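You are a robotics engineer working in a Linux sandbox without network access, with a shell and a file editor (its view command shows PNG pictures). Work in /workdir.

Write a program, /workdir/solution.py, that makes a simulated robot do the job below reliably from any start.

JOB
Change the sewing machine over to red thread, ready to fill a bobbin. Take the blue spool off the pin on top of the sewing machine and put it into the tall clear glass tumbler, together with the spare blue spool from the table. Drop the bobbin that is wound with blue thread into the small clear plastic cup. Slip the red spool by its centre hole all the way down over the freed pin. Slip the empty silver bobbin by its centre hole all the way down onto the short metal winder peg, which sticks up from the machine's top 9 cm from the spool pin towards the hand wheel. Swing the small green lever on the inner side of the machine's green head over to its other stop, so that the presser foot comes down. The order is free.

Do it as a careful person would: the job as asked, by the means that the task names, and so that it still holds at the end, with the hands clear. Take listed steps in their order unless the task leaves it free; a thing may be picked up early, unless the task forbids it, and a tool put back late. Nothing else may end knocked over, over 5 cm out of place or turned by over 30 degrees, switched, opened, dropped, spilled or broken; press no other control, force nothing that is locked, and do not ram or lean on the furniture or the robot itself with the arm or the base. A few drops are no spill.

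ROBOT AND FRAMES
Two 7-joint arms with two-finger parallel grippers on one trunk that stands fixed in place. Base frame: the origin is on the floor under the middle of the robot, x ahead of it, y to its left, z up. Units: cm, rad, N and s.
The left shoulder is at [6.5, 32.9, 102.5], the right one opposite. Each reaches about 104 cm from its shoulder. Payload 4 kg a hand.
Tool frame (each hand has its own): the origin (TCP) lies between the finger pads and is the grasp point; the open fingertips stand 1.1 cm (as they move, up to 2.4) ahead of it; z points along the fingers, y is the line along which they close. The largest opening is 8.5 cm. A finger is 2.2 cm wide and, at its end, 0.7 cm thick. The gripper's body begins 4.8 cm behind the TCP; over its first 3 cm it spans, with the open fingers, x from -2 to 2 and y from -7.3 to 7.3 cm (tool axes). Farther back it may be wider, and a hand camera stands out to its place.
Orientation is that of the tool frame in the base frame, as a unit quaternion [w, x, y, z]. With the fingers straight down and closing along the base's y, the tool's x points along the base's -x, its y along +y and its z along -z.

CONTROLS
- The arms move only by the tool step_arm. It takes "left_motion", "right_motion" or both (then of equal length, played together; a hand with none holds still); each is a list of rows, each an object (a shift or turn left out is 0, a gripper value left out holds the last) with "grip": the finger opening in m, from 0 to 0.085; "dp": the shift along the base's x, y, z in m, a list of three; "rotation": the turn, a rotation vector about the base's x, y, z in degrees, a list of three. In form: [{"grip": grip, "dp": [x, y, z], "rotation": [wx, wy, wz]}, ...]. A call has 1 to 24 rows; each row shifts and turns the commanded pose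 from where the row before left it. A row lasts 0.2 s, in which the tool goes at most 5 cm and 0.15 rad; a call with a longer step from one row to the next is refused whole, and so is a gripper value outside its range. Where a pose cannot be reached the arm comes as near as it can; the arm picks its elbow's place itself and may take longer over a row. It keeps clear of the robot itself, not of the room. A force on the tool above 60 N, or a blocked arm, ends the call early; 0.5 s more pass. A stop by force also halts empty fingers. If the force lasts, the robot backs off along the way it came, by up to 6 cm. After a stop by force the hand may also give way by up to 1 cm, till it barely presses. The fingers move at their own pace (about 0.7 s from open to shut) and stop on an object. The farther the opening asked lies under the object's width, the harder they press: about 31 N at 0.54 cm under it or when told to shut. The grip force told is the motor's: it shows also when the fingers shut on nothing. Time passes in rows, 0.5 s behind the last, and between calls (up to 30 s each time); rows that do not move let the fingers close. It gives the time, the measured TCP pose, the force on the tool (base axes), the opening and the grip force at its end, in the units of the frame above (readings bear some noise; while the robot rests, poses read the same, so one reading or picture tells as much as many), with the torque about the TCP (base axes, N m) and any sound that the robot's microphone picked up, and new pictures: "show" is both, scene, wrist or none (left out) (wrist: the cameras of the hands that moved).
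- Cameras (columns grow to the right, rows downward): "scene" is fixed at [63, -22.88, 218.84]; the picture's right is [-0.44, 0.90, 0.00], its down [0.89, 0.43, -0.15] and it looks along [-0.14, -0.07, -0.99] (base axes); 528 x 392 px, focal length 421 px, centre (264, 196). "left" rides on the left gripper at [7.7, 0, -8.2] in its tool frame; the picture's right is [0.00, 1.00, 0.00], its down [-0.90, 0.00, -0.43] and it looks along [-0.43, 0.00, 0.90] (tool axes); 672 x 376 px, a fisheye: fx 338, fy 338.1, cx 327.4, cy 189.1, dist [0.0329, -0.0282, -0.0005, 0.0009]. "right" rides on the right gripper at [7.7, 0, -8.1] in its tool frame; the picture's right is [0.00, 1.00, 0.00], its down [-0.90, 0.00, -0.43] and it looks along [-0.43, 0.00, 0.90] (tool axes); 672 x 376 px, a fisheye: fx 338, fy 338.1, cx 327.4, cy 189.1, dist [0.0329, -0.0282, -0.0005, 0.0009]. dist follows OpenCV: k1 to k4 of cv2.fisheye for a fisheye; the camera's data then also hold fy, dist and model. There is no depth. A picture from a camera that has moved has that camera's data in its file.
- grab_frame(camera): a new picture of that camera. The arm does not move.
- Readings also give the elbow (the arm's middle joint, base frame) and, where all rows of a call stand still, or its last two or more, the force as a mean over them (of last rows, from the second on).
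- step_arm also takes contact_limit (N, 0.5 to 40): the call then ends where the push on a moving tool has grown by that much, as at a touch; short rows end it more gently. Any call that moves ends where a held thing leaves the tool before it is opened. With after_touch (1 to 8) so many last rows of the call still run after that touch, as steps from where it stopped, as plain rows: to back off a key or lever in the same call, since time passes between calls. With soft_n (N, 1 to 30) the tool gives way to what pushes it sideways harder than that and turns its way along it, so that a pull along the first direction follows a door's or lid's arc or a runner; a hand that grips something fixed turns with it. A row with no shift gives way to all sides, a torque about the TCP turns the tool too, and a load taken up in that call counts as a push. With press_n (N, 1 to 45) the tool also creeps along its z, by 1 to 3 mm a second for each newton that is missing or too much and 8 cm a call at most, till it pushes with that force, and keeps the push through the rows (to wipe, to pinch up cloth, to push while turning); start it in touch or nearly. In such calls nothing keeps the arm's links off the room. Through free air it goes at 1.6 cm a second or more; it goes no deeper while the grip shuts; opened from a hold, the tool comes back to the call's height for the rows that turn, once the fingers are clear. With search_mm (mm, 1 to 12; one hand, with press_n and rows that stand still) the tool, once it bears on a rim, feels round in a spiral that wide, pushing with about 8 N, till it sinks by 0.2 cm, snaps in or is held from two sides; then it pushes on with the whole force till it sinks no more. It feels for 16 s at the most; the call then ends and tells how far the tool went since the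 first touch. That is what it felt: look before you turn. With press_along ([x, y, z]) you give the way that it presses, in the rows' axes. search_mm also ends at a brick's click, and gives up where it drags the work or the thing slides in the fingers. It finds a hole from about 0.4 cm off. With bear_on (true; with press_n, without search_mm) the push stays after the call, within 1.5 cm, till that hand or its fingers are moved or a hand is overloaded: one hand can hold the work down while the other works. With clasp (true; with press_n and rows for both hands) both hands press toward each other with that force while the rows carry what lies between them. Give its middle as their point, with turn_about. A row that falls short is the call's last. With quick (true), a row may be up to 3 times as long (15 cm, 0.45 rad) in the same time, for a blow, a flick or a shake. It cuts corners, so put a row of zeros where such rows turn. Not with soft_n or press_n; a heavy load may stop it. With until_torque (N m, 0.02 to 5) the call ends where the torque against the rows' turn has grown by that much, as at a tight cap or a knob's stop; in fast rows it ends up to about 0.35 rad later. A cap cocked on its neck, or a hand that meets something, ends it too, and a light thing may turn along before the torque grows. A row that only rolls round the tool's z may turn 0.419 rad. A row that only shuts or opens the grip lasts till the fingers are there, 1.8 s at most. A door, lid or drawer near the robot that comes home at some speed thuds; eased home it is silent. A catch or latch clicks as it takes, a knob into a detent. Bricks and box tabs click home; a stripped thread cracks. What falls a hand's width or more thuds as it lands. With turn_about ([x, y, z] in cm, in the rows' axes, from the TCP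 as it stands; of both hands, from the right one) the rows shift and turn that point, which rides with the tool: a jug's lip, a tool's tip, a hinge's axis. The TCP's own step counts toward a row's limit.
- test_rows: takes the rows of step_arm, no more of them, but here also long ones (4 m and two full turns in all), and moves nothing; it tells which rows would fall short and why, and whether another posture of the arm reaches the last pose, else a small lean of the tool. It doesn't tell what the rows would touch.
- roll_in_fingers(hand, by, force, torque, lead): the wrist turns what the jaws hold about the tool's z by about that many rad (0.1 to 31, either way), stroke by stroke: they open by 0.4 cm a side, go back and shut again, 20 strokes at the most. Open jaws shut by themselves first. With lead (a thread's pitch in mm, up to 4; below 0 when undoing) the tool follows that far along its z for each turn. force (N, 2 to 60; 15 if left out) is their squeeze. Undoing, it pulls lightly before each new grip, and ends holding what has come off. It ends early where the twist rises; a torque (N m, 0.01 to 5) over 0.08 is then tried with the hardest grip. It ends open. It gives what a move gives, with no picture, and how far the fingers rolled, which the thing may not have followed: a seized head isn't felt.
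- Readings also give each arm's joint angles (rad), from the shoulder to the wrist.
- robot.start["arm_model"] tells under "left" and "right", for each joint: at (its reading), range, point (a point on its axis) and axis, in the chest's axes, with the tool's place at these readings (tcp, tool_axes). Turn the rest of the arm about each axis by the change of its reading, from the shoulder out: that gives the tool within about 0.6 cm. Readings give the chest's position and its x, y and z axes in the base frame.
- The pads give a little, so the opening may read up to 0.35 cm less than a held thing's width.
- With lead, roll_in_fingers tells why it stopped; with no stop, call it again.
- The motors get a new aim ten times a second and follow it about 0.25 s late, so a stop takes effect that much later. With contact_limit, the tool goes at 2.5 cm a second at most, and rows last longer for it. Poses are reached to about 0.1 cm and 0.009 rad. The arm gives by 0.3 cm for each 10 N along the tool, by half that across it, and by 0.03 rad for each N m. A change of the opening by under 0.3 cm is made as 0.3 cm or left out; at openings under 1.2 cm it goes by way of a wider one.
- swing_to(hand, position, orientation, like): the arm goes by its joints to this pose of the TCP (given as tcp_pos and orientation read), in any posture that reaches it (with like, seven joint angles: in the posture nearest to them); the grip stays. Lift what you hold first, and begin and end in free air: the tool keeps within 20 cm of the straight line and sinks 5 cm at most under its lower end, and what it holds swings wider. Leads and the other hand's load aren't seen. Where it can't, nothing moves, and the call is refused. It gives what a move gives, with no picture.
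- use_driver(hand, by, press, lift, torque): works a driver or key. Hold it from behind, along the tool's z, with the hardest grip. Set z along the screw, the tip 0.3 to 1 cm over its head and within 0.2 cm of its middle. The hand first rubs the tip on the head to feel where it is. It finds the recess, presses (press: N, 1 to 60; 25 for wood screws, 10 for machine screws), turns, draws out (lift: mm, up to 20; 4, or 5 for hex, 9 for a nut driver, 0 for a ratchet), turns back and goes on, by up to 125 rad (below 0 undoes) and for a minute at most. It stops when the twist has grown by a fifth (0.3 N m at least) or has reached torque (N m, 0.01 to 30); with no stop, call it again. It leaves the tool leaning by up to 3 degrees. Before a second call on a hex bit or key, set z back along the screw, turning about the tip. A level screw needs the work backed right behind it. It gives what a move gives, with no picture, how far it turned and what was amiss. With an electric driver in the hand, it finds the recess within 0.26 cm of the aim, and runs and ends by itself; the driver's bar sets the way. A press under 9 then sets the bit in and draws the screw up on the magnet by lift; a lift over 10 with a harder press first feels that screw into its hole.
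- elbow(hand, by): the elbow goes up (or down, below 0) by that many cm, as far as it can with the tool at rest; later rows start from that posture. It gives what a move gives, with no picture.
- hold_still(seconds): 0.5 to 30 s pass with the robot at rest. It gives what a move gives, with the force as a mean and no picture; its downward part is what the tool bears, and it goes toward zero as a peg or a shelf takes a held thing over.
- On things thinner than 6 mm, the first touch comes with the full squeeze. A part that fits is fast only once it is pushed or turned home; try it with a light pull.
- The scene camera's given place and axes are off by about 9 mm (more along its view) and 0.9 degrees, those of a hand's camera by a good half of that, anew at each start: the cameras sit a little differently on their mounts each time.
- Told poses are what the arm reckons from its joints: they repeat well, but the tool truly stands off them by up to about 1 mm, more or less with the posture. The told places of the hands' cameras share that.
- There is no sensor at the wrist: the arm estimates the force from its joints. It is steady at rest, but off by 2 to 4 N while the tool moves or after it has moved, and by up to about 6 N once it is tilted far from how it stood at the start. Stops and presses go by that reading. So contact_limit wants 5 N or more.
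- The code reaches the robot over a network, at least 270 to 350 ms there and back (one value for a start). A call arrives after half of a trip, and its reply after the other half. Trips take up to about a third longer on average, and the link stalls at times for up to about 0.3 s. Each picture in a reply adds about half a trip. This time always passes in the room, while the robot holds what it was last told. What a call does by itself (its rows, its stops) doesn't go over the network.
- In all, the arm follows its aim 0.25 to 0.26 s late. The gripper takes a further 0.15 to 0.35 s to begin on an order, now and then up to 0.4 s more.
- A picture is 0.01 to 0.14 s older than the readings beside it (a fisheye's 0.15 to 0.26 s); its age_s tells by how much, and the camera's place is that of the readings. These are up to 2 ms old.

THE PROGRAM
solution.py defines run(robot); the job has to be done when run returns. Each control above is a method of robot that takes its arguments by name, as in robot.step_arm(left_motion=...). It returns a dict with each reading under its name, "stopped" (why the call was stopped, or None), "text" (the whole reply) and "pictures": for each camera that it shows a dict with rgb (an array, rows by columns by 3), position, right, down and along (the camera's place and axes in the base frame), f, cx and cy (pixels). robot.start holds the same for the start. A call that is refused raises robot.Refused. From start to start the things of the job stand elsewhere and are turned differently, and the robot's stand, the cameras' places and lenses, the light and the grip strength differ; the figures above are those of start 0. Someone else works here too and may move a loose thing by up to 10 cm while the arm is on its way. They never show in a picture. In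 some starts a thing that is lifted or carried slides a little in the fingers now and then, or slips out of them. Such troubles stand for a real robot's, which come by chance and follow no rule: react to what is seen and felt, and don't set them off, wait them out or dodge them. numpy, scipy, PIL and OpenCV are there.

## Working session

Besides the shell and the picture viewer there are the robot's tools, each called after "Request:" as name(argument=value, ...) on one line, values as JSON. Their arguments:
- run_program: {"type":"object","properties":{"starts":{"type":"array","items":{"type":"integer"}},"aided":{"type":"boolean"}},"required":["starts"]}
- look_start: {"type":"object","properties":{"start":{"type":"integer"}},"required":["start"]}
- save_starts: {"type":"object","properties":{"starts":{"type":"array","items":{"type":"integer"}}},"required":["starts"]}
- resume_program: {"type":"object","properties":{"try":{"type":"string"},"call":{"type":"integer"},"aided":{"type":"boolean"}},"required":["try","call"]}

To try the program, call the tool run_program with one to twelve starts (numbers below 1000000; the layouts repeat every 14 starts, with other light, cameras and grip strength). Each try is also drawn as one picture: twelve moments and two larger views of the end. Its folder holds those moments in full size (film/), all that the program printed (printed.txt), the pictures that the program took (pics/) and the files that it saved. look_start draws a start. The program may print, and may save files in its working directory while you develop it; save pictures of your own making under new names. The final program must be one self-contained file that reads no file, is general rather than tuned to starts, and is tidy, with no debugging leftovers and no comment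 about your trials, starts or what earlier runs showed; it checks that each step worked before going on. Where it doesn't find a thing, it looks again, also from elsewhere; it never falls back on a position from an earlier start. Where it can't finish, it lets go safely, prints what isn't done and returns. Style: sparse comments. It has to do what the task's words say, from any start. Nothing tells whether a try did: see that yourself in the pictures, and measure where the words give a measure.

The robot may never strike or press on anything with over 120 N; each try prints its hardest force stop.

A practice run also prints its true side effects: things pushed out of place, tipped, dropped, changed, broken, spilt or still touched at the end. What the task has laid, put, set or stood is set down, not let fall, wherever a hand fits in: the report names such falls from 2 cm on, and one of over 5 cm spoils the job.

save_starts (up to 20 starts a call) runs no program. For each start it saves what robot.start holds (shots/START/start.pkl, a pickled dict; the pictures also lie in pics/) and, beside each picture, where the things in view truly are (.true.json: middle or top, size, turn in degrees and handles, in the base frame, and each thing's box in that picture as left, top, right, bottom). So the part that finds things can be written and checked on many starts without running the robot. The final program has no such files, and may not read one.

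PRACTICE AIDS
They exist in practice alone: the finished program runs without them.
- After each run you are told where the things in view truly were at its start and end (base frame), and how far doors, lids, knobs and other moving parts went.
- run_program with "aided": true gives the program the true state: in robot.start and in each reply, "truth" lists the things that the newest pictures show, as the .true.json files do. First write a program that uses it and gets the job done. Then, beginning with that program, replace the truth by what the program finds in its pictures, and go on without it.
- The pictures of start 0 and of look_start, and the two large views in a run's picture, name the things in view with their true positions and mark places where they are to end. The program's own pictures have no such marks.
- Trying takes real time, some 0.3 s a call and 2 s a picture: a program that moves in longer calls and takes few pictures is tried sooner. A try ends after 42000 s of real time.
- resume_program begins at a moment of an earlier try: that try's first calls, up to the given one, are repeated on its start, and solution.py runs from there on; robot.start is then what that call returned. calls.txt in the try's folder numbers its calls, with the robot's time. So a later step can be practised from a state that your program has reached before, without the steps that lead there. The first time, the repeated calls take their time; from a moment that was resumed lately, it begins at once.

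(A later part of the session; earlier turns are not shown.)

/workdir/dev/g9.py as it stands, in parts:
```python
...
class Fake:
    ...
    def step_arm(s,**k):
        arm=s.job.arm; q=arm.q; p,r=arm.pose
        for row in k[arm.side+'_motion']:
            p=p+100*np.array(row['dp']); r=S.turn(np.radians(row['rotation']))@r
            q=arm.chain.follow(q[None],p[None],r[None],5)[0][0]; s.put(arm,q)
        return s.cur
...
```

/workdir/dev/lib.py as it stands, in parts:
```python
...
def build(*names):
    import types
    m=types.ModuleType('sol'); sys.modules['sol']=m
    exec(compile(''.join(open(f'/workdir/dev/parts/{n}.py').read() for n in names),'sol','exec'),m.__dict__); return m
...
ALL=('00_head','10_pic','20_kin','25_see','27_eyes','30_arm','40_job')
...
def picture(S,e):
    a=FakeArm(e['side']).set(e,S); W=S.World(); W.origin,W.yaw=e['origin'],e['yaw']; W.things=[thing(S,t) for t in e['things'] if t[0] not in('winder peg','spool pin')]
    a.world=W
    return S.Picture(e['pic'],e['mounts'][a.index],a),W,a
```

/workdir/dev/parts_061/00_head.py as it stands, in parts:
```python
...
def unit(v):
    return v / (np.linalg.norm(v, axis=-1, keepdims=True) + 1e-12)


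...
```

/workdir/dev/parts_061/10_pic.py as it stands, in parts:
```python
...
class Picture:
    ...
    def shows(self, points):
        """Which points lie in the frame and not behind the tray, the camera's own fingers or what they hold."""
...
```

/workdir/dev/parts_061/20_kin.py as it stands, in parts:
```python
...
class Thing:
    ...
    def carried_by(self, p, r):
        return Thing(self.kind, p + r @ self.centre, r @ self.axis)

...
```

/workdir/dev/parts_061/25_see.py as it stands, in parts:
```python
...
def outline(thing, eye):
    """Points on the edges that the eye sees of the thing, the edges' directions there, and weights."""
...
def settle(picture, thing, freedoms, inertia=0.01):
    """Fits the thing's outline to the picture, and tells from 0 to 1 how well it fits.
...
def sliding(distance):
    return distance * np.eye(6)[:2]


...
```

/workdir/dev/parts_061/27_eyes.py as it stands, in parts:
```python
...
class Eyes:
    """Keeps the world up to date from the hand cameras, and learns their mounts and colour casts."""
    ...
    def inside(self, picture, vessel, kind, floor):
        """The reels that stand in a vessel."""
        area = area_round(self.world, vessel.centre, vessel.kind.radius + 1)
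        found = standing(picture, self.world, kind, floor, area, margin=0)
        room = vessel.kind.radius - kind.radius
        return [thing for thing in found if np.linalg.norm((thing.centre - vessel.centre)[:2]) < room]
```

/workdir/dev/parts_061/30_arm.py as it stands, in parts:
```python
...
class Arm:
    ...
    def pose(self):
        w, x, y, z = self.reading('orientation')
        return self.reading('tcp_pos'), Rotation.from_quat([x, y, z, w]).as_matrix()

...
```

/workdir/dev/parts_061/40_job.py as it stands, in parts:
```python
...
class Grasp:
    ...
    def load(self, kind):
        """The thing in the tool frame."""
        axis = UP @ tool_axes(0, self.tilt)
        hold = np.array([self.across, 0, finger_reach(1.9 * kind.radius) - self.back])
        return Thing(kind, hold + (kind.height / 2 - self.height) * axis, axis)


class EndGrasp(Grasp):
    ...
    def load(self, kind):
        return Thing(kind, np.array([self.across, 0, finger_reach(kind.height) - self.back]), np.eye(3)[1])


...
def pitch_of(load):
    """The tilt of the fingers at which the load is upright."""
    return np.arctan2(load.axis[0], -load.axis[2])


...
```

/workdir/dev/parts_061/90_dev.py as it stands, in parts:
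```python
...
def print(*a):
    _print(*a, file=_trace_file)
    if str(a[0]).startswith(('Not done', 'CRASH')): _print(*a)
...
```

```bash
cd /workdir/runs; cut -c1-230 $(ls -d *_start2022 | tail -1)/trace.txt | grep -v "reach "
```

```text
survey t 0.0
  [2] t13 run._work.survey l cpu0.4: blue_spool[0.97 0.28] winder_peg[0.97 0.13] yaw 1.3
  [3] t16 survey.circle.view l cpu0.5: blue_spool[0.62 0.06] winder_peg[0.6  0.01] yaw 1.3
  [4] t22 survey.circle.view l cpu0.6: blue_spool[-0.06 -0.29] winder_peg[ 0.03 -0.32] yaw 1.3
  [5] t27 survey.circle.view l cpu0.6: blue_spool[-0.01 -0.09] yaw 1.3
  [6] t31 survey.circle.view l cpu0.6: blue_spool[-0.14  0.04] winder_peg[0.07 0.01] yaw 1.3
  [7] t37 survey.search.view l cpu0.7: tumbler[-0.18 -0.23] blue_spool[-0.17  0.02] yaw 0.7
  [8] t41 survey.search.view l cpu0.5: tumbler[-0.16 -0.24] red_spool[-0.03 -0.09] empty_bobbin[-0.04 -0.08] yaw 0.7
  [9] t45 survey.search.view l cpu0.6: tumbler[-0.16 -0.23] red_spool[-0.05 -0.07] empty_bobbin[-0.07 -0.06] yaw 0.7
  [10] t50 survey.search.view l cpu0.7: blue_spool[ 0.01 -0.03] cup[0.02 0.02] blue_bobbin[0.01 0.01] yaw 0.7
stow blue spool t 50.1
    choose ([('l', 20), ('l', 10), ('l', 29), ('l', 36), ('l', 43), ('l', 52)], ('left', 20)) cpu1.0
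pick blue spool left tilt20 t 50.1
  [11] t64 fetch.pick.approach l cpu0.7: blue_spool[-0.2  -0.17] blue_bobbin[-0.22 -0.3 ] yaw 0.3
  [12] t68 fetch.pick.approach l cpu0.6: blue_spool[-0.17 -0.17] blue_bobbin[-0.21 -0.34] yaw 0.3
    feel False left [-0.03  0.   -0.06] cpu0.0
    load[13] [-1.3  -0.15  3.77] pitch 20.0 change [ 0.03 -0.15  0.01] -0.0 op 3.13 err [-0.18 -0.1  -0.03] tilt 2 believed 0
    load[14] [-1.28 -0.14  3.78] pitch 20.0 change [0.03 0.01 0.01] 0.0 op 3.13 err [-0.19  0.07  0.07] tilt 8 believed 8
  [14] t81 stow.lower_spool.approach l cpu0.7: red_spool[-0.34  0.08] empty_bobbin[-0.36  0.07] tumbler[-0.38  0.14] yaw 0.3
   MOVED tumbler [-0.96 -5.02  0.  ]
    count_spools (0, None) cpu0.1
    load[15] [-1.3  -0.29  3.77] pitch 20.0 change [-0.02 -0.15 -0.01] 0.0 op 3.13 err [-0.28  0.2  -0.03] tilt 8 believed 8
  [15] t86 stow.lower_spool.approach l cpu0.5: tumbler[-0.34  0.09] red_spool[-0.36  0.13] empty_bobbin[-0.38  0.12] yaw 0.3
    count_spools (0, None) cpu0.1
    load[16] [-1.32 -0.35  3.76] pitch 20.0 change [-0.02 -0.06 -0.01] 0.0 op 3.13 err [-0.28  0.18 -0.03] tilt 8 believed 8
  [16] t91 stow.lower_spool.approach l cpu0.5: tumbler[-0.35  0.1 ] red_spool[-0.37  0.12] empty_bobbin[-0.38  0.12] yaw 0.3
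    count_spools (0, None) cpu0.1
    load[17] [-1.39 -0.33  3.74] pitch 20.0 change [-0.07  0.02 -0.02] 0.0 op 3.04 err [-0.34  0.12  0.05] tilt 7 believed 8
  [17] t94 stow.lower_spool.approach l cpu0.5: tumbler[-0.34  0.07] red_spool[-0.36  0.12] empty_bobbin[-0.38  0.12] yaw 0.3
    feel False left [ 0.03  0.01 -0.02] cpu0.0
    load[18] [-1.39 -0.36  3.74] pitch 20.0 change [-0.01 -0.02 -0.  ] 0.0 op 3.04 err [-0.36  0.16 -0.  ] tilt 7 believed 8
  [18] t99 stow.lower_spool.check_unmoved l cpu0.5: tumbler[-0.34  0.07] red_spool[-0.36  0.12] empty_bobbin[-0.37  0.13] yaw 0.3
    creep False left [-0.02  0.03 -0.01] lag [-0.02  0.03 -0.02] F [-1.1 -1.1 -0.5] cpu0.0
      believed [50.78 34.85 85.97] tumbler [51.96 35.47 84.6 ] taken None [('tumbler', [52.3, 35.4, 84.6], 0), ('thread ', [51.2, 34.7, 86.0], 7)]
    let_go (array([50.5 , 34.68, 83.52]), 3.44) cpu0.0
  [19] t117 run._work.stow l cpu0.4: tumbler[-0.36  0.1 ] red_spool[-0.37  0.13] empty_bobbin[-0.39  0.13] yaw 0.3
    count_spools (1, array([-1.2 , -0.65, -0.  ])) cpu0.1
stow blue spool t 117.4
    choose ([('l', 12), ('l', 2), ('l', 21), ('l', 28), ('l', 35), ('l', 44)], ('left', 44)) cpu0.8
pick blue spool left tilt44 t 117.4
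  [20] t126 fetch.pick.approach l cpu0.5: blue_spool[-0.14  0.23] winder_peg[-0.08  0.25] yaw 0.3
  [21] t130 fetch.pick.approach l cpu0.4: blue_spool[-0.12  0.19] yaw 0.3
    feel False left [0.02 0.03 0.01] cpu0.0
    load[22] [-0.73 -0.32  3.32] pitch 44.0 change [ 0.01 -0.32  0.01] 0.0 op 2.69 err [-0.25  0.07  0.15] tilt 0 believed 0
    load[23] [-0.9  -0.35  3.86] pitch 42.1 change [-0.17 -0.03  0.53] -1.9 op 2.73 err [-0.37  0.26 -0.28] tilt 1 believed 2
  [23] t145 stow.lower_spool.approach l cpu0.5: tumbler[-0.55  0.14] red_spool[-0.5   0.24] empty_bobbin[-0.52  0.23] yaw 0.3
    count_spools (0, array([-1.2 , -0.65, -0.  ])) cpu0.0
    load[24] [-0.94 -0.39  3.83] pitch 42.1 change [-0.03 -0.04 -0.03] 0.0 op 2.69 err [-0.37  0.23 -0.27] tilt 2 believed 0
  [24] t149 stow.lower_spool.approach l cpu0.8: blue_bobbin[-0.52 -0.07] yaw 0.3
    feel False left [-0.02 -0.01 -0.02] cpu0.0
    load[25] [-0.92 -0.43  3.85] pitch 42.1 change [ 0.02 -0.04  0.02] -0.0 op 2.69 err [-0.51  0.24 -0.31] tilt 2 believed 0
  [25] t154 stow.lower_spool.check_unmoved l cpu0.7: empty_bobbin[-0.56  0.23] yaw 0.3
    creep False left [ 0.01 -0.02 -0.05] lag [ 0.01 -0.02 -0.05] F [-0.9 -1.2 -0.8] cpu0.0
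      believed [53.23 36.7  87.96] tumbler [51.74 35.54 84.6 ] taken [-1.2  -0.65 -0.  ] [('thread ', [53.7, 36.5, 88.3], 2), ('tumbler', [52.3, 35.4, 84.6], 0), ('thread ', [51.1, 34.7, 83.7], 0)]
    creep False left [-0.06  0.02 -0.01] lag [-0.06  0.02 -0.01] F [-0.4 -1.9 -1.3] cpu0.0
      believed [52.94 36.56 87.  ] tumbler [51.74 35.54 84.6 ] taken [-1.2  -0.65 -0.  ] [('thread ', [53.5, 36.3, 87.3], 2), ('tumbler', [52.3, 35.4, 84.6], 0), ('thread ', [51.0, 34.7, 83.7], 0)]
    pass_neighbour True cpu0.0
    creep False left [-0.06  0.04  0.01] lag [-0.06  0.04  0.01] F [-0.4 -1.7 -1.3] cpu0.0
      believed [52.94 36.58 86.72] tumbler [51.74 35.54 84.6 ] taken [-1.2  -0.65 -0.  ] [('thread ', [53.5, 36.3, 87.0], 2), ('tumbler', [52.3, 35.4, 84.6], 0), ('thread ', [51.0, 34.7, 83.7], 0)]
    let_go (array([52.96, 36.59, 84.24]), 3.28) cpu0.0
  [26] t178 run._work.stow l cpu0.4: tumbler[-0.54  0.15] red_spool[-0.47  0.26] empty_bobbin[-0.51  0.26] yaw 0.3
    count_spools (2, array([-1.2 , -0.65, -0.  ])) cpu0.1
mounts [[-1.22  1.72  0.03  0.24  1.01 -0.03]
 [-0.   -0.    0.    0.    0.    0.  ]] end t 178.1
```

```bash
cd /workdir/dev; cat > n3.py <<'E'
import os; os.environ['OMP_NUM_THREADS']=os.environ['OPENBLAS_NUM_THREADS']='1'
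from lib import *
from multiprocessing import Pool
S=build(*ALL)
def one(f):
    try: L=pickle.load(open(f,'rb'))['log']
    except Exception: return []
    out=[]
    for k,e in enumerate(L):
        if not e['tag'].endswith('lower_spool.check_unmoved'): continue
        e['pic']['rgb']=cv2.imdecode(e['pic']['png'],1)
        P,W,a=picture(S,e); T=[t for t in W.things if t.kind==S.TUMBLER]
        held=a.load.carried_by(*a.pose)
        if not T or held.axis[2]<0.995: continue
        T=T[0]; u=S.unit((held.foot-T.centre)*[1,1,0])
        f2,fit=S.settle(P,T,S.sliding(0.4))
        sp=S.Eyes(None,W).inside(P,T,S.BLUE_SPOOL,S.TUMBLER_FLOOR)
        s=f"{f.split('/')[-2]} {k} tilt{np.degrees(S.pitch_of(a.load)):.0f} side{np.sign(u@a.pose[1][:,0]):+.0f} shown {P.shows(S.outline(T,P.position)[0]).mean():.2f} fit {fit:.2f} shift {(f2.centre-T.centre)@u:+.2f} n{len(sp)}"
        if sp: s+=f" nb {(sp[0].centre-f2.centre)@u:+.2f} apart {np.linalg.norm((held.foot-sp[0].centre)[:2]):.2f}"
        if e['truth']:
            tt=[t for t in e['truth'] if t['name']=='tumbler']; ts=[t for t in e['truth'] if t['name']=='thread spool' and np.linalg.norm((t['centre']-T.centre)[:2])<4]
            if tt: s+=' TRUE '+' '.join(f"{(np.array(t['centre'])-tt[0]['centre'])@u:+.2f}" for t in ts)
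        out.append(s)
    return out
if __name__=='__main__':
    for r in Pool(2).map(one,sorted(sum((glob.glob(f'../runs/{g}*/log.pkl') for g in sys.argv[1:]),[])),1):
        for s in r: print(s)
E
python3 n3.py 049 05 064
```

```text
049_start1015 21 tilt21 side+1 shown 0.56 fit 0.74 shift -0.01 n0
049_start1016 22 tilt21 side+1 shown 0.56 fit 0.73 shift -0.02 n0
049_start1017 22 tilt21 side+1 shown 0.56 fit 0.77 shift +0.00 n0
049_start1018 29 tilt35 side+1 shown 0.40 fit 0.85 shift -0.05 n1 nb -1.54 apart 3.18
049_start1019 27 tilt44 side+1 shown 0.29 fit 0.86 shift -0.10 n1 nb -1.56 apart 3.24
049_start1020 22 tilt21 side+1 shown 0.60 fit 0.76 shift +0.01 n0
049_start1021 31 tilt44 side+1 shown 0.21 fit 0.89 shift -0.03 n1 nb -1.59 apart 3.21
049_start1028 23 tilt44 side+1 shown 0.19 fit 0.88 shift -0.06 n1 nb -1.48 apart 3.13
051_start1022 23 tilt35 side+1 shown 0.50 fit 0.85 shift -0.04 n1 nb -1.40 apart 3.03
051_start1023 21 tilt35 side+1 shown 0.40 fit 0.83 shift -0.01 n1 nb -1.52 apart 3.13
051_start1024 22 tilt28 side+1 shown 0.60 fit 0.80 shift +0.00 n1 nb -1.52 apart 3.22
051_start1025 22 tilt21 side+1 shown 0.58 fit 0.74 shift +0.00 n0
051_start1026 22 tilt21 side+1 shown 0.56 fit 0.81 shift -0.01 n0
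051_start1027 23 tilt28 side+1 shown 0.54 fit 0.83 shift -0.05 n1 nb -1.50 apart 3.13
051_start1029 23 tilt25 side+1 shown 0.62 fit 0.64 shift -0.05 n1 nb -1.47 apart 3.14
051_start1030 26 tilt21 side+1 shown 0.58 fit 0.86 shift -0.02 n0
051_start1032 27 tilt35 side-1 shown 0.77 fit 0.80 shift -0.02 n1 nb -1.37 apart 2.98
054_start1033 31 tilt12 side+1 shown 0.60 fit 0.70 shift +0.03 n0
054_start1035 53 tilt44 side+1 shown 0.27 fit 0.87 shift -0.03 n1 nb -1.29 apart 2.89
054_start1036 51 tilt36 side+1 shown 0.15 fit 0.85 shift +0.02 n1 nb -1.66 apart 3.25
054_start1037 21 tilt35 side+1 shown 0.40 fit 0.85 shift -0.01 n1 nb -1.39 apart 3.00
054_start1038 54 tilt12 side+1 shown 0.65 fit 0.60 shift +0.03 n0
056_start1039 22 tilt21 side+1 shown 0.62 fit 0.69 shift +0.01 n0
056_start1040 23 tilt21 side+1 shown 0.54 fit 0.79 shift -0.00 n0
056_start1041 23 tilt28 side+1 shown 0.56 fit 0.83 shift +0.01 n0
056_start1042 27 tilt44 side+1 shown 0.27 fit 0.86 shift -0.07 n1 nb -1.55 apart 3.17
056_start1043 21 tilt21 side+1 shown 0.60 fit 0.65 shift -0.05 n0
056_start1044 23 tilt21 side+1 shown 0.62 fit 0.77 shift +0.02 n0
056_start1045 22 tilt21 side+1 shown 0.58 fit 0.82 shift +0.02 n0
056_start1046 28 tilt35 side-1 shown 0.77 fit 0.84 shift +0.03 n1 nb -1.40 apart 3.04
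056_start1047 27 tilt44 side+1 shown 0.19 fit 0.88 shift -0.07 n1 nb -1.54 apart 3.20
056_start1048 22 tilt21 side+1 shown 0.56 fit 0.72 shift -0.05 n0
056_start1049 30 tilt44 side+1 shown 0.25 fit 0.88 shift -0.06 n1 nb -1.57 apart 3.22
056_start1050 23 tilt35 side+1 shown 0.46 fit 0.83 shift -0.00 n1 nb -1.42 apart 3.00
058_start1039 25 tilt21 side+1 shown 0.62 fit 0.62 shift -0.00 n0
064_start2022 25 tilt42 side+1 shown 0.21 fit 0.85 shift -0.14 n1 nb -1.15 apart 2.88 TRUE +1.50 -1.38
```

```bash
cd /workdir/runs; for f in 056_*/trace.txt 058_*/trace.txt; do echo -n "${f:9:4}: "; awk '/^mount_bobbin/{on=1} /^drop_bobbin/{on=0} on&&/push/{gsub(/[][]/," "); printf "%s/%d ", $2, $NF} on&&/load/&&p{printf "| "} on&&/push/{p=1} on&&/let_go/{gsub(/[][(),]/," "); printf " => %s", $5}' $f; echo; done; sed -n 150,215p 062_start2025/calls.txt | awk '{printf "%s:%s:%s ", $1,$2,substr($4,1,4)}'; ls 062_start2025/pics/*.png | tail -16 | xargs -n1 basename | tr '\n' ' '
```

```text
1039: 110.75/7 110.47/8 110.1/8 109.72/8 109.34/9 109.32/14 |  => 109.32
1040: 110.75/8 110.44/8 110.03/8 109.65/7 109.42/10 109.4/16 |  => 109.4
1041: 110.63/7 110.26/8 109.86/7 109.5/7 109.3/8 109.3/11 |  => 109.29
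1042: 110.91/6 110.8/8 | 110.64/8 110.18/9 109.77/9 109.41/9 109.26/11 109.27/14 |  => 109.21
1043: 110.87/7 110.75/10 | 110.35/10 109.97/10 109.61/10 109.36/12 109.35/17 109.29/22 |  => 109.31
1044: 110.81/8 110.42/8 110.03/8 109.63/7 109.43/11 109.42/17 |  => 109.42
1045: 110.85/5 110.46/5 110.12/5 109.68/4 109.4/6 109.26/9 |  => 109.27
1046: 110.73/3 110.29/4 109.89/4 109.48/5 109.35/8 109.35/12 |  => 109.34
1047: 110.88/2 110.76/6 | 110.41/6 109.98/5 109.64/5 109.42/7 109.41/11 109.41/13 |  => 109.4
1048: 110.62/7 110.24/7 109.85/6 109.5/7 109.35/11 109.33/19 |  => 109.33
1049: 110.91/4 110.79/6 | 110.56/8 110.16/8 109.78/8 109.41/8 109.26/10 109.25/15 |  => 109.24
1050: 110.78/11 110.38/11 109.99/11 109.65/11 109.36/15 109.35/22 |  => 109.33
1039: 110.73/7 110.55/8 110.17/8 109.77/9 109.46/7 109.3/12 |  => 109.3
150:251.1:grab 151:252.6:step 152:254.0:step 153:256.3:step 154:257.8:step 155:259.2:hold 156:259.5:grab 157:263.3:step 158:264.8:step 159:266.1:hold 160:266.5:grab 161:269.1:step 162:270.4:hold 163:270.8:grab 164:273.6:step 165:275.0:step 166:276.4:hold 167:276.8:grab 168:279.7:step 169:283.8:step 170:285.1:hold 171:285.5:grab 172:287.6:step 173:288.9:hold 174:289.2:grab 175:290.8:step 176:292.3:step 177:293.5:step 178:294.7:step 179:295.9:step 180:297.2:step 181:298.4:step 182:299.6:step 183:300.9:step 184:302.1:step 185:305.6:step 186:309.1:step 187:310.5:step 188:312.0:step 189:313.6:step 190:315.1:step 191:316.6:step 192:318.0:hold 193:318.4:grab 194:320.1:step 195:321.6:step 196:323.3:step 197:325.1:step 198:326.5:hold 199:326.8:grab 200:332.3:step 201:334.1:step 202:335.4:hold 203:335.8:grab 204:338.2:step 205:339.6:hold 206:339.9:grab 207:342.6:step 208:344.2:step 209:345.5:hold 210:345.9:grab 211:348.7:step 212:350.4:step 213:351.8:hold 214:352.2:grab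 215:354.0:step 188_right.png 192_right.png 195_right.png 200_right.png 204_right.png 208_right.png 228_right.png 235_right.png 239_right.png 242_right.png 247_right.png 251_right.png 254_right.png 257_right.png 264_right.png 276_right.png 
```

```bash
cd /workdir; cat > solution.py <<'E'
import numpy as np
def show(robot, s):
    r = robot.grab_frame(camera='right')
    print(s['right_tcp_pos'], s['right_wrist_force'], s['right_opening'], [(t['centre'], t['tilt'], t['foot_top_z']) for t in r.get('truth') or [] if t['name'] == 'bobbin' and t['centre'][2] > 100])
def run(robot):
    show(robot, robot.start)
    for _ in range(4):
        show(robot, robot.step_arm(right_motion=[{'dp': [0, 0, -0.002]}, {}]))
E
```

```text
(no output)
```

Request:
resume_program(try="062_start2025", call=191, aided=true)

```text
start 2025: the program ran to its end; ended at 325 s after 9 calls; force stops 0; side effects: empty bobbin is still touched; picture: runs/065_start2025/film.png
truly, at the start (base frame, cm): thread spool middle [57.0, -57.0, 111.5], turned 90.0 degrees; tumbler middle [67.5, -25.2, 84.6], turned 85.0 degrees; thread spool middle [82.1, -20.3, 82.5], turned -95.0 degrees; bobbin middle [91.1, -32.7, 80.6], turned 154.0 degrees; dosing cup middle [93.5, -24.2, 82.6], turned 66.0 degrees; thread spool middle [57.6, -34.5, 82.5], turned -27.0 degrees; spool pin top [57.0, -57.0, 109.1], turned 180.0 degrees; bobbin middle [60.5, -27.0, 80.6], turned 9.0 degrees; bobbin winder top [48.5, -55.0, 109.4], turned 180.0 degrees; presser foot lever middle [69.7, -49.1, 97.7], turned to 50.0 degrees (shut 0.0, open 50.0); sewing machine hand wheel middle [39.6, -55.0, 102.5], turned to -0.0 degrees (shut 0.0, open 360.0); sewing machine plug middle [35.0, -83.7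, 100.0], turned -180.0 degrees; bobbin winder spindle middle [48.5, -55.0, 109.7], turned to 0.0 degrees (shut 0.0, open 360.0); sewing machine cord middle [38.2, -76.4, 84.1]; bobbin winder slider middle [51.8, -52.1, 109.8], slid to 0.0 (shut 0.0, open 2.0); sewing machine speed dial middle [47.5, -46.9, 99.0], turned to 55.0 degrees (shut 0.0, open 110.0)
truly, at the end (base frame, cm): thread spool middle [68.5, -26.4, 83.7], turned 65.0 degrees; tumbler middle [67.5, -25.2, 84.6], turned 84.0 degrees; thread spool middle [66.5, -24.0, 83.7], turned -103.0 degrees; bobbin middle [91.1, -32.7, 80.6], turned 154.0 degrees; dosing cup middle [93.5, -24.2, 82.6], turned 66.0 degrees; thread spool middle [57.0, -57.1, 111.5], turned -21.0 degrees; spool pin top [57.0, -57.0, 109.1], turned 180.0 degrees; bobbin middle [48.5, -55.0, 110.0], turned 0.0 degrees; bobbin winder top [48.5, -55.0, 109.4], turned -165.0 degrees; presser foot lever middle [69.7, -49.1, 97.7], turned to 49.7 degrees (shut 0.0, open 50.0); bobbin winder spindle middle [48.5, -55.0, 109.7], turned to 14.6 degrees (shut 0.0, open 360.0); bobbin winder slider middle [51.8, -52.1, 109.8], slid to 0.0 (shut 0.0, open 2.0); sewing machine hand wheel middle [39.6, -55.0, 102.5], turned to -0.0 degrees (shut 0.0, open 360.0); sewing machine speed dial middle [47.5, -46.9, 99.0], turned to 55.0 degrees (shut 0.0, open 110.0); sewing machine middle [66.0, -50.7, 96.7], turned 180.0 degrees; sewing machine power switch middle [44.5, -46.9, 90.5], turned to -0.0 degrees (shut 0.0, open 50.0)
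truly, parts that move: presser foot lever turns from 0 (shut) to 50 (open) degrees: 50 at the start, 49.7 to 50 on the way, 49.7 at the end; sewing machine hand wheel turns from 0 (shut) to 360 (open) degrees: -0 at the start, -0 to -0 on the way, -0 at the end; bobbin winder spindle turns from 0 (shut) to 360 (open) degrees: 0 at the start, -1.9 to 14.6 on the way, 14.6 at the end; bobbin winder slider slides from 0 (shut) to 20 (open) mm: 0 at the start, 0 to 0 on the way, 0 at the end; sewing machine speed dial turns from 0 (shut) to 110 (open) degrees: 55 at the start, 55 to 55 on the way, 55 at the end; sewing machine power switch turns from 0 (shut) to 50 (open) degrees: -0 at the start, -0 to -0 on the way, -0 at the end; needle drawer slides from 0 (shut) to 336 (open) mm: 0 at the start, 0 to 0 on the way, 0 at the end; sewing machine run button slides from 0 (shut) to 3 (open) mm: -0 at the start, -0 to -0 on the way, -0 at the end
[48.13, -54.28, 112.17] [-1.7, -0.9, 11.5] 1.82 [([48.5, -55.0, 110.2], 2, [109.6, 110.8])]
[48.14, -54.28, 111.99] [-2.0, -0.9, 12.3] 1.82 [([48.5, -55.0, 110.0], 1, [109.4, 110.6])]
[48.13, -54.28, 111.97] [-2.4, -1.0, 14.5] 1.79 [([48.5, -55.0, 110.0], 1, [109.4, 110.6])]
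[48.13, -54.28, 111.96] [-2.9, -1.1, 17.4] 1.79 [([48.5, -55.0, 110.0], 1, [109.4, 110.6])]
[48.13, -54.27, 111.94] [-3.5, -1.0, 20.1] 1.79 [([48.5, -55.0, 110.0], 0, [109.4, 110.6])]
```

```bash
cd /workdir && cat dev/mk.sh && ls dev dev/parts && wc -l dev/parts/*.py && dev/mk.sh && wc -l solution.py && cat dev/ed.py
```

```text
#!/bin/bash
cd /workdir/dev/parts
cat 00_head.py 10_pic.py 20_kin.py 25_see.py 27_eyes.py 30_arm.py 40_job.py > /workdir/solution.py
for extra in "$@"; do cat $extra.py >> /workdir/solution.py; done
cd /workdir; python3 -c "import ast,sys;exec(compile(open('solution.py').read(),'s','exec'),{'__name__':'__main__'})" && wc -l solution.py
dev:
a1.py
a2.py
a3.py
a4.py
a5.py
a6.py
a7.py
a8.py
b1.py
b2.py
b3.py
b4.py
b5.py
c1.py
c2.py
c3.py
c4.py
c5.py
c6.py
cal4.py
cam.py
d1.py
d10.py
d11.py
d12.py
d13.py
d14.py
d15.py
d2.py
d3.py
d4.py
d5.py
d6.py
d7.py
d8.py
d9.py
e1.py
e2.py
e3.py
e4.py
e5.py
e6.py
e7.py
e8.py
e9.py
ed.py
f1.py
f2.py
f3.py
f4.py
g1.py
g10.py
g2.py
g3.py
g4.py
g5.py
g6.pkl
g6.py
g7.py
g8.py
g9.py
geo.py
grid.py
h1.pkl
h1.py
h2.py
h3.py
h4.py
h5.py
h6.py
k1.py
leg.py
lev.py
lib.py
m0.png
m1.pkl
m1.png
m1.py
m2.png
m2.py
m2a.pkl
m2b.pkl
m3.png
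m3.py
m4.py
m5.py
mf.py
mk.sh
mont.py
moves.py
n1.py
n2.pkl
n2.py
n3.py
p1.py
p2.py
p3.py
parts
parts_018
parts_021
parts_026
parts_032
parts_048
parts_050
parts_051
parts_055
parts_059
parts_061
parts_old
plan.py
proto13.py
rep.sh
rows.pkl
short.py
sol_035.py
sol_048.py
sol_050.py
sol_055.py
sol_059.py
sol_061.py
truth.py
truth.txt
tum.py
z.png
z2.png
z3.png
z4.png

dev/parts:
00_head.py
10_pic.py
20_kin.py
25_see.py
27_eyes.py
30_arm.py
40_job.py
90_dev.py
base.py
ex1.py
t_ex.py
t_job.py
t_lie.py
t_lie2.py
t_res.py
t_res2.py
t_slip.py
t_spin.py
t_stow.py
t_sw.py
t_tray.py
   116 dev/parts/00_head.py
    58 dev/parts/10_pic.py
   251 dev/parts/20_kin.py
   347 dev/parts/25_see.py
   165 dev/parts/27_eyes.py
   356 dev/parts/30_arm.py
   707 dev/parts/40_job.py
   109 dev/parts/90_dev.py
    57 dev/parts/base.py
    26 dev/parts/ex1.py
    17 dev/parts/t_ex.py
   306 dev/parts/t_job.py
    35 dev/parts/t_lie.py
    27 dev/parts/t_lie2.py
    56 dev/parts/t_res.py
    33 dev/parts/t_res2.py
    23 dev/parts/t_slip.py
    15 dev/parts/t_spin.py
    17 dev/parts/t_stow.py
    15 dev/parts/t_sw.py
    30 dev/parts/t_tray.py
  2766 total
2000 solution.py
2000 solution.py
def sub(f,a,b):
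    f='/workdir/dev/parts/'+f+'.py'
    s=open(f).read(); assert s.count(a)==1,(f,a,s.count(a)); open(f,'w').write(s.replace(a,b))
def between(f,a,b,new):
    f='/workdir/dev/parts/'+f+'.py'
    s=open(f).read(); assert s.count(a)==1,(f,a,s.count(a)); i=s.index(a); j=s.index(b,i) if b else len(s); open(f,'w').write(s[:i]+new+s[j:])
```

```bash
cd /workdir && sed -n 1,420p dev/parts/40_job.py
```

```text
# ---------------------------------------------------------------- grasps and places

@dataclass
class Grasp:
    """The pads' point, across from their middle and back from their tip, that meets the thing's axis at a height."""
    tilt: float
    across: float
    back: float
    height: float
    cost: float = 0.0

    def load(self, kind):
        """The thing in the tool frame."""
        axis = UP @ tool_axes(0, self.tilt)
        hold = np.array([self.across, 0, finger_reach(1.9 * kind.radius) - self.back])
        return Thing(kind, hold + (kind.height / 2 - self.height) * axis, axis)


class EndGrasp(Grasp):
    """A grasp of a lying reel by its two ends."""

    def load(self, kind):
        return Thing(kind, np.array([self.across, 0, finger_reach(kind.height) - self.back]), np.eye(3)[1])


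def firm_grasps(kind, tilts):
    """Grasps for the tilts in degrees, the first being the best liked."""
    if kind.height == RED_SPOOL.height:
        return [Grasp(rad(tilt), 0, 1.4, 3.7, 0.6 * k) for k, tilt in enumerate(tilts)]
    return [Grasp(rad(tilt), -0.85 * np.sin(rad(tilt)), 0.5, 0.85, 0.6 * k) for k, tilt in enumerate(tilts)]


def side_grasps(kind):
    """Grasps of a lying reel; all but the slanted ones let it be stood up."""
    slanted = [grasp(np.pi / 2 + slant, -0.85 * np.sin(slant), 0.5, kind.height / 2, 20)
               for grasp, slant in product((Grasp, EndGrasp), rad([13, 28, 45, 62]))]
    if kind.height == RED_SPOOL.height:
        return [Grasp(rad(tilt), 0, 0.6, 3.9, 0.1 * (tilt - 68)) for tilt in (68, 78, 88)] + slanted
    return [Grasp(rad(tilt), 0, 0.5, kind.height / 2) for tilt in (80, 90)] + slanted


def tip_grasps(across, lean):
    """Grasps at a spool's very top, which leave the fingers room in the tumbler."""
    return [Grasp(rad(tilt) + lean, across, 0.5, 4.5) for tilt in (12, 2, 21, 28, 35, 44)]


def pitch_of(load):
    """The tilt of the fingers at which the load is upright."""
    return np.arctan2(load.axis[0], -load.axis[2])


def carrying(load, foot, azimuth, lean=0.0):
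    """The hand's pose that stands the load on its foot, leaning toward the azimuth."""
    r = tool_axes(azimuth, pitch_of(load) - lean)
    return foot - r @ load.foot, r


def carrying_level(load, centre, azimuth, tilt):
    """The hand's pose that holds a lying load's middle at a place."""
    r = tool_axes(azimuth, tilt)
    return centre - r @ load.centre, r


def viewing(point, distance, slant, azimuth=None):
    options = []
    for farther, steeper, toward in product((0, 5, 11), (0, 0.4 * slant, -0.3 * slant), AZIMUTHS):
        r = tool_axes(toward, rad(slant - steeper + 17))
        eye = point - (distance + farther) * tool_axes(toward, rad(slant - steeper))[:, 2]
        wish = 0 if azimuth is None else 8 * np.linalg.norm(heading(toward) - heading(azimuth))
        options.append(Option([(eye - r @ CAMERA_PLACE, r)], 0.15 * farther + 3 * abs(steeper) / slant + wish))
    return Ways(options)


def picking(world, thing, grasp):
    """View, hover, grasp and lift; by the tray, the hand may come and go level with the table."""
    load, options, radius = grasp.load(thing.kind), [], thing.kind.radius
    if thing.upright:
        ats = [carrying(load, thing.foot, azimuth) for azimuth in rad(np.arange(0, 360, 5))]
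    else:
        azimuths = azimuth_of(thing.axis) + rad([90, 270] if isinstance(grasp, EndGrasp) else [0, 180])
        ats = [carrying_level(load, thing.centre, azimuth, grasp.tilt - np.pi / 2) for azimuth in azimuths]
    hover, lift = thing.kind.height - grasp.height + 2, max(TRAVEL_Z + 1 - thing.foot[2], 4.7)
    for at in ats:
        pulls = np.arange(0, 10, 0.25)[:, None] * np.cross(at[1][:, 1], UP)
        room = world.off_tray(thing.centre + pulls) - radius + 10 * (thing.centre[2] > TRAY_EDGE)
        for k in {np.argmax(room > least) for least in (0.3, 2.5) if room.max() > least}:
            out = at[0] + pulls[k] + 0.5 * UP, at[1]
            view = out[0] - 8 * at[1][:, 2] + 1.5 * UP
            view[2] = max(view[2], TRAVEL_Z + 5)
            poses = [(view, at[1]), raised(out, hover), out, at, raised(out, lift)]
            options.append(Option(poses, 0.2 * np.linalg.norm(pulls[k])))
    return Ways(options, max(1.3 * load.grip_width, 2.7), (thing, 'pin', 'peg'))


def setting_down(load, spot):
    """As nearly upright as the hand's body lets it, or on its side from a slanted grasp."""
    kind, pitch = load.kind, rad(120) if load.grip_width == load.kind.height else pitch_of(load)
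    if pitch > rad(102):
        ats = [carrying_level(load, spot + kind.radius * UP, azimuth, pitch - np.pi / 2) for azimuth in AZIMUTHS]
    else:
        lean = max(pitch - rad(72 if kind.height > 2 * kind.radius else 60), 0)
        ats = [carrying(load, spot + 1.5 * kind.radius * np.sin(lean) * UP, azimuth, lean) for azimuth in AZIMUTHS]
    options = [Option([raised(at, TRAVEL_Z + 1.5 - spot[2]), raised(at, 3), at]) for at in ats]
    return Ways(options, load.grip_width + 1.0)


def drawing(vessel, goal):
    """The fingers pinch the vessel's wall and draw it just over the table, without turning it."""
    options, shift = [], goal - vessel.centre
    for azimuth, tilt, side in product(AZIMUTHS, rad([5, 20, 35, 50]), (-1, 1)):
        r = tool_axes(azimuth, tilt)
        at = vessel.top + side * (vessel.kind.rim - 0.15) * r[:, 1] - (finger_reach(0) - 1.1) * r[:, 2], r
        end = at[0] + shift, r
        options.append(Option([raised(at, 8), raised(at, 3), at, end, raised(end, 8)], tilt))
    return Ways(options, 1.8, (vessel,))


def threading(load, seat, top):
    """Beside the pin with its foot in view, above it, and down over it."""
    options = []
    for azimuth in AZIMUTHS:
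        at = carrying(load, seat.top, azimuth)
        above = raised(at, top - seat.top[2] + 1.5)
        options.append(Option([(above[0] - 3.4 * load.kind.radius * heading(azimuth), at[1]), above, at]))
    return Ways(options, 2 * load.kind.radius + 0.5, ('pin', 'peg'))


def peeking(load, vessel, azimuth, lean=0.0):
    return carrying(load, np.r_[vessel.centre[:2], TRAVEL_Z + 2] - 4.5 * heading(azimuth), azimuth, lean)


def dropping(load, cup):
    """Only the thin ends of the pads dip into the cup: the rest of the opened fingers would jam in it."""
    options = []
    for azimuth in AZIMUTHS:
        p, r = at = carrying(load, cup.top, azimuth)
        thick = p + r @ [-0.75, 0, finger_reach(2.5) - 0.6]
        at = raised(at, cup.top[2] + 0.35 - thick[2])
        options.append(Option([peeking(load, cup, azimuth), raised(at, 4), at]))
    return Ways(options, 2.5, (cup,))


def deepest_foot(load, offset, lean):
    """How low the spool's foot gets at this offset in the tumbler before the opened fingers meet the glass."""
    p, r = carrying(load, np.array([offset, 0, 0]), 0, lean)
    edges = p + finger_edges(3.3) @ r.T
    for foot in TUMBLER_FLOOR + np.arange(0.5, 4.5, 0.1):
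        heights = edges[:, 2] + foot
        room = np.interp(heights, *TUMBLER_INSIDE) + 0.03 - np.hypot(edges[:, 0], edges[:, 1])
        if np.all((room > 0) | (heights > TUMBLER_INSIDE[0][1] + 0.1)):
            break
    return foot


def stowing(load, tumbler, taken):
    """Two spools only just fit: the first leans into the near half, the second goes opposite to it."""
    if taken is None:
        slots = [(-1.65, FIRST_LEAN, AZIMUTHS, 0 * AZIMUTHS)]
    else:
        turns = rad(np.arange(-40, 41, 8))
        slots = [(offset, 0, azimuth_of(-offset * taken) + turns, 12 * turns ** 2) for offset in (1.58, -1.58)]
    options = []
    for offset, lean, azimuths, costs in slots:
        foot = deepest_foot(load, offset, lean)
        fall = foot - TUMBLER_FLOOR
        for azimuth, cost in zip(azimuths, costs):
            at = carrying(load, np.r_[tumbler.centre[:2], foot] + offset * heading(azimuth), azimuth, lean)
            poses = [peeking(load, tumbler, azimuth, lean), raised(at, tumbler.top[2] + 1.5 - foot), at]
            options.append(Option(poses, cost + 2 * fall + 6 * max(fall - 1.8, 0)))
    return Ways(options, 3.3, (tumbler,))


def lever_pushing(world):
    """The shut fingertips come down on the lever and follow its arc."""
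    options = []
    for tilt, azimuth in product(rad([55, 70]), rad(np.arange(-120, -29, 15))):
        r = tool_axes(world.yaw + azimuth, tilt)
        arc = []
        for angle in np.linspace(LEVER_UP, LEVER_DOWN, 6):
            touch = LEVER_PIVOT + turn([angle, 0, 0]) @ [0, 4.1, LEVER_RADIUS]
            arc.append((world.to_base(touch) - r @ [-1.1, 0, finger_reach(0) - 0.1], r))
        above = raised(arc[0], 1.5)
        options.append(Option([(above[0] - 9 * r[:, 2], r), above, *arc], 2 * abs(azimuth + rad(80))))
    return Ways(options, 0.1, ('lever',))


# ---------------------------------------------------------------- the job

class Job:
    def __init__(self, robot):
        self.link, self.world = Link(robot), World()
        self.eyes = Eyes(self.link, self.world)
        self.arms = [Arm(self.link, self.world, index) for index in (0, 1)]
        self.arms[0].other, self.arms[1].other = self.arms[::-1]
        self.arm = self.held = self.taken = self.pin = self.peg = None
        self.used, self.spare, self.red = Thing(BLUE_SPOOL), Thing(BLUE_SPOOL), Thing(RED_SPOOL)
        self.wound, self.empty = Thing(BLUE_BOBBIN), Thing(EMPTY_BOBBIN)
        self.tumbler, self.cup = Thing(TUMBLER), Thing(CUP)
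        self.stowed, self.homes = 0, {}

    def work(self):
        """Does the steps, trying again those that fail; returns the ones left."""
        steps = {'spare blue spool into the tumbler': lambda: self.stow(self.spare),
                 'blue spool from the pin into the tumbler': lambda: self.stow(self.used),
                 'red spool onto the pin': self.mount_spool,
                 'empty bobbin onto the winder peg': self.mount_bobbin,
                 'blue bobbin into the cup': self.drop_bobbin,
                 'presser foot down': self.lower_foot}
        if any(self.attempt(self.survey) for _ in range(3)):
            for _, name, _ in product(range(3), list(steps), range(2)):
                if name in steps and not self.held and self.attempt(steps[name]):
                    del steps[name]
        if not self.held:
            self.attempt(self.put_back)
        self.attempt(lambda: self.use(None))
        return list(steps) + [f'{vessel.kind.name} back in its place' for vessel in self.homes]

    def attempt(self, step):
        try:
            step()
            return True
        except Trouble as trouble:
            print('Trouble:', trouble)
        for _ in range(5):
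            with suppress(Trouble):
                self.recover()
                break
        return False

    def recover(self):
        """Gets the hand free and empty."""
        arm = self.arm
        if self.held and arm.opening < 0.6:
            self.lose(self.release())
        if arm:
            arm.back_off()
            if not self.held:
                arm.grip(7)
        if self.held:
            for spot in self.free_spots(arm):
                if np.isfinite(arm.effort(setting_down(arm.load, spot))):
                    self.set_down(spot)
                    return

    def use(self, arm):
        if self.arm and self.arm is not arm:
            self.arm.park()
        self.arm = arm

    def preference(self, arm):
        return 0 if arm is self.arm else 2 if arm in self.eyes.calibrated else 3

    def best_arm(self, ways):
        efforts = {arm: arm.effort(ways) + self.preference(arm) for arm in self.arms}
        if np.isinf(min(efforts.values())):
            raise NoWay('neither arm gets there')
        return min(efforts, key=efforts.get)

    # -------- looking

    def view(self, *where):
        self.arm.reach(viewing(*where))
        return self.eyes.look(self.arm)

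    def circle(self, point):
        """Looks at a point from several sides, once for each hand, which tells how its camera sits."""
        if self.arm in self.eyes.calibrated:
            return
        point = np.r_[point[:2], max(point[2], TRAVEL_Z + 2)]
        self.view(point, 26, 20)
        azimuth = azimuth_of(self.arm.aim[1][:, 0])
        for distance, slant, aside in ((19, 20, -35), (19, 20, 35), (24, 40, 0)):
            self.view(point, distance, slant, azimuth + rad(aside))
        self.eyes.calibrated.add(self.arm)

    def place_roughly(self):
        """Places the machine by the scene camera, with no more doubt than leaves the resting arms free."""
        world, scene = self.world, Picture(self.link.frame('scene'))
        score, origin, yaw = max((find_machine(scene, cast) for cast in (-0.07, 0, 0.07)), key=lambda fit: fit[0])
        if score < 0.2:
            raise Trouble('the sewing machine is not in view')
        joints = np.array([arm.resting_joints() for arm in self.arms])
        arm_points = np.linspace(joints[:, :-1], joints[:, 1:], 8)
        world.origin, world.yaw, world.doubt = *fit_machine(scene, origin, yaw, arm_points), 0.0
        world.doubt = min(3.0, *(arm.body_gap(arm.rest[None])[0] - 1 for arm in self.arms))

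    def survey(self):
        world, eyes = self.world, self.eyes
        self.use(None)
        self.place_roughly()
        point = world.to_base([-3, 1, 112])
        self.use(self.best_arm(viewing(point, 32, 20)))
        for azimuth in (None, *(world.yaw - rad([90, 30, 150]))):
            self.arm.reach(viewing(point, 32, 20, azimuth))
            found = find_pin_and_winder(eyes.take(self.arm), world)
            if found:
                break
        else:
            raise Trouble('the spool pin and the winder are not in view')
        spool, self.peg = found
        world.place(self.used, spool)
        world.align(self.used.centre, self.peg.centre)
        world.doubt = 1.0
        eyes.fixed = [self.used, self.peg]
        eyes.loose = [self.tumbler, self.cup, self.spare, self.red, self.wound, self.empty]
        eyes.look(self.arm)
        self.circle(world.to_base([-3, 1, 112]))
        world.align(self.used.centre, self.peg.centre)
        world.doubt = 0.0
        self.pin = standing_on(FELT, world.to_base(PIN_FOOT) - FELT.height * UP)
        with suppress(Trouble):
            self.search(*eyes.loose)

    def search(self, *things):
        """Looks for those of the things whose place is not known, and tells whether all are known then."""
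        world = self.world

        def missing():
            return [thing for thing in things if thing not in world.things]
        places = [[x, 27, TABLE_Z + 2] for x in (18, 0, 36)]
        for thing in missing():
            if thing.centre is not None:
                x, y, z = world.to_machine(thing.centre)
                tops = [box[5] for box in MACHINE_BOXES.values() if box_gap(np.r_[x, y, box[5]], [box]) < 2]
                ground = max((top for top in tops if top < z), default=TABLE_Z)
                places = [[x, y, ground + 2], *places, *OUT_OF_THE_WAY]
        for azimuth, place in product((None, *(world.yaw - rad([90, 20]))), places):
            with suppress(NoWay):
                if missing():
                    self.view(world.to_base(place), 32, 38, azimuth)
                for found in self.eyes.unnamed[:2]:
                    if any(thing.kind.radius == found.kind.radius for thing in missing()):
                        self.view(found.centre, 26, 52)
        return not missing()

    def locate(self, thing):
        if not self.search(thing):
            raise Trouble(f'the {thing.kind.name} is not to be found')

    def approach(self, make_ways, peek=None):
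        """Goes to the second pose of the best option, checking by eye at both poses that it still suits."""
        arm, eyes, stayed = self.arm, self.eyes, []
        for _ in range(5):
            ways = make_ways()
            planned = option = arm.reach(ways)
            if not arm.load:
                arm.grip(ways.opening)
            for k in (0, 1):
                if k:
                    arm.move(option.poses[1], shift=2)
                picture = eyes.look(arm)
                if peek and not k:
                    peek(picture)
                ways = make_ways()
                option = min(ways.options, key=planned.change_to, default=None)
                gone = [thing for thing in eyes.vanished(picture) if thing not in stayed]
                if gone or not option or planned.change_to(option) > 1 or not arm.is_clear(ways, option):
                    break
            else:
                return option
            arm.move(planned.poses[0])
            stayed += self.find_again(gone)
        raise Trouble('the way keeps changing')

    def find_again(self, things):
        """Searches for things that seem to have gone, and returns those that turn out to have stayed."""
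        places = {thing: thing.centre for thing in things}
        for thing in things:
            self.world.forget(thing)
        if not self.search(*things):
            raise Trouble('a thing that has been moved is not to be found')
        return [thing for thing in things if np.linalg.norm(thing.centre - places[thing]) < 1]

    # -------- taking and leaving

    def choose(self, thing, grasps, placing):
        """The arms and grasps that can place the thing, and the best of them that can also pick it."""
        able, best, least = [], None, np.inf
        for grasp, arm in product(grasps, self.arms):
            cost = grasp.cost + self.preference(arm)
            cost += arm.effort(placing(grasp.load(thing.kind))) if cost + 3 < least else np.inf
            if np.isfinite(cost):
                able.append((cost, arm, grasp))
                cost += arm.effort(picking(self.world, thing, grasp)) if cost + 1 < least else np.inf
                if cost < least:
                    best, least = (arm, grasp), cost
        return [choice for _, *choice in sorted(able, key=lambda entry: entry[0])], best

    def fetch(self, thing, grasps, placing):
        """Picks the thing in a way that suits its place, if need be from a better spot on the table."""
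        self.locate(thing)
        if not thing.upright:
            self.stand_up(thing)
        able, best = self.choose(thing, grasps, placing)
        if able and not best:
            arm, grasp = able[0]
            spots = (spot for spot in self.free_spots(arm)
                     if np.isfinite(arm.effort(picking(self.world, standing_on(thing.kind, spot), grasp))))
            self.shift_aside(thing, firm_grasps(thing.kind, (45, 25, 35, 15, 5, 58, 51, 66)), spots)
            _, best = self.choose(thing, grasps, placing)
        if not best:
            raise NoWay(f'no grasp suits the {thing.kind.name}')
        self.pick(thing, *best)

    def stand_up(self, thing):
        for _ in range(2):
            self.shift_aside(thing, side_grasps(thing.kind), self.free_spots(self.arm))
            if thing.upright:
                return
        raise Trouble(f'the {thing.kind.name} could not be stood up')

    def shift_aside(self, thing, grasps, spots):
        if not self.can_pick(thing, grasps):
            self.make_room(thing, grasps)
        for spot in spots:
            _, best = self.choose(thing, grasps, partial(setting_down, spot=spot))
            if best:
                self.pick(thing, *best)
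```

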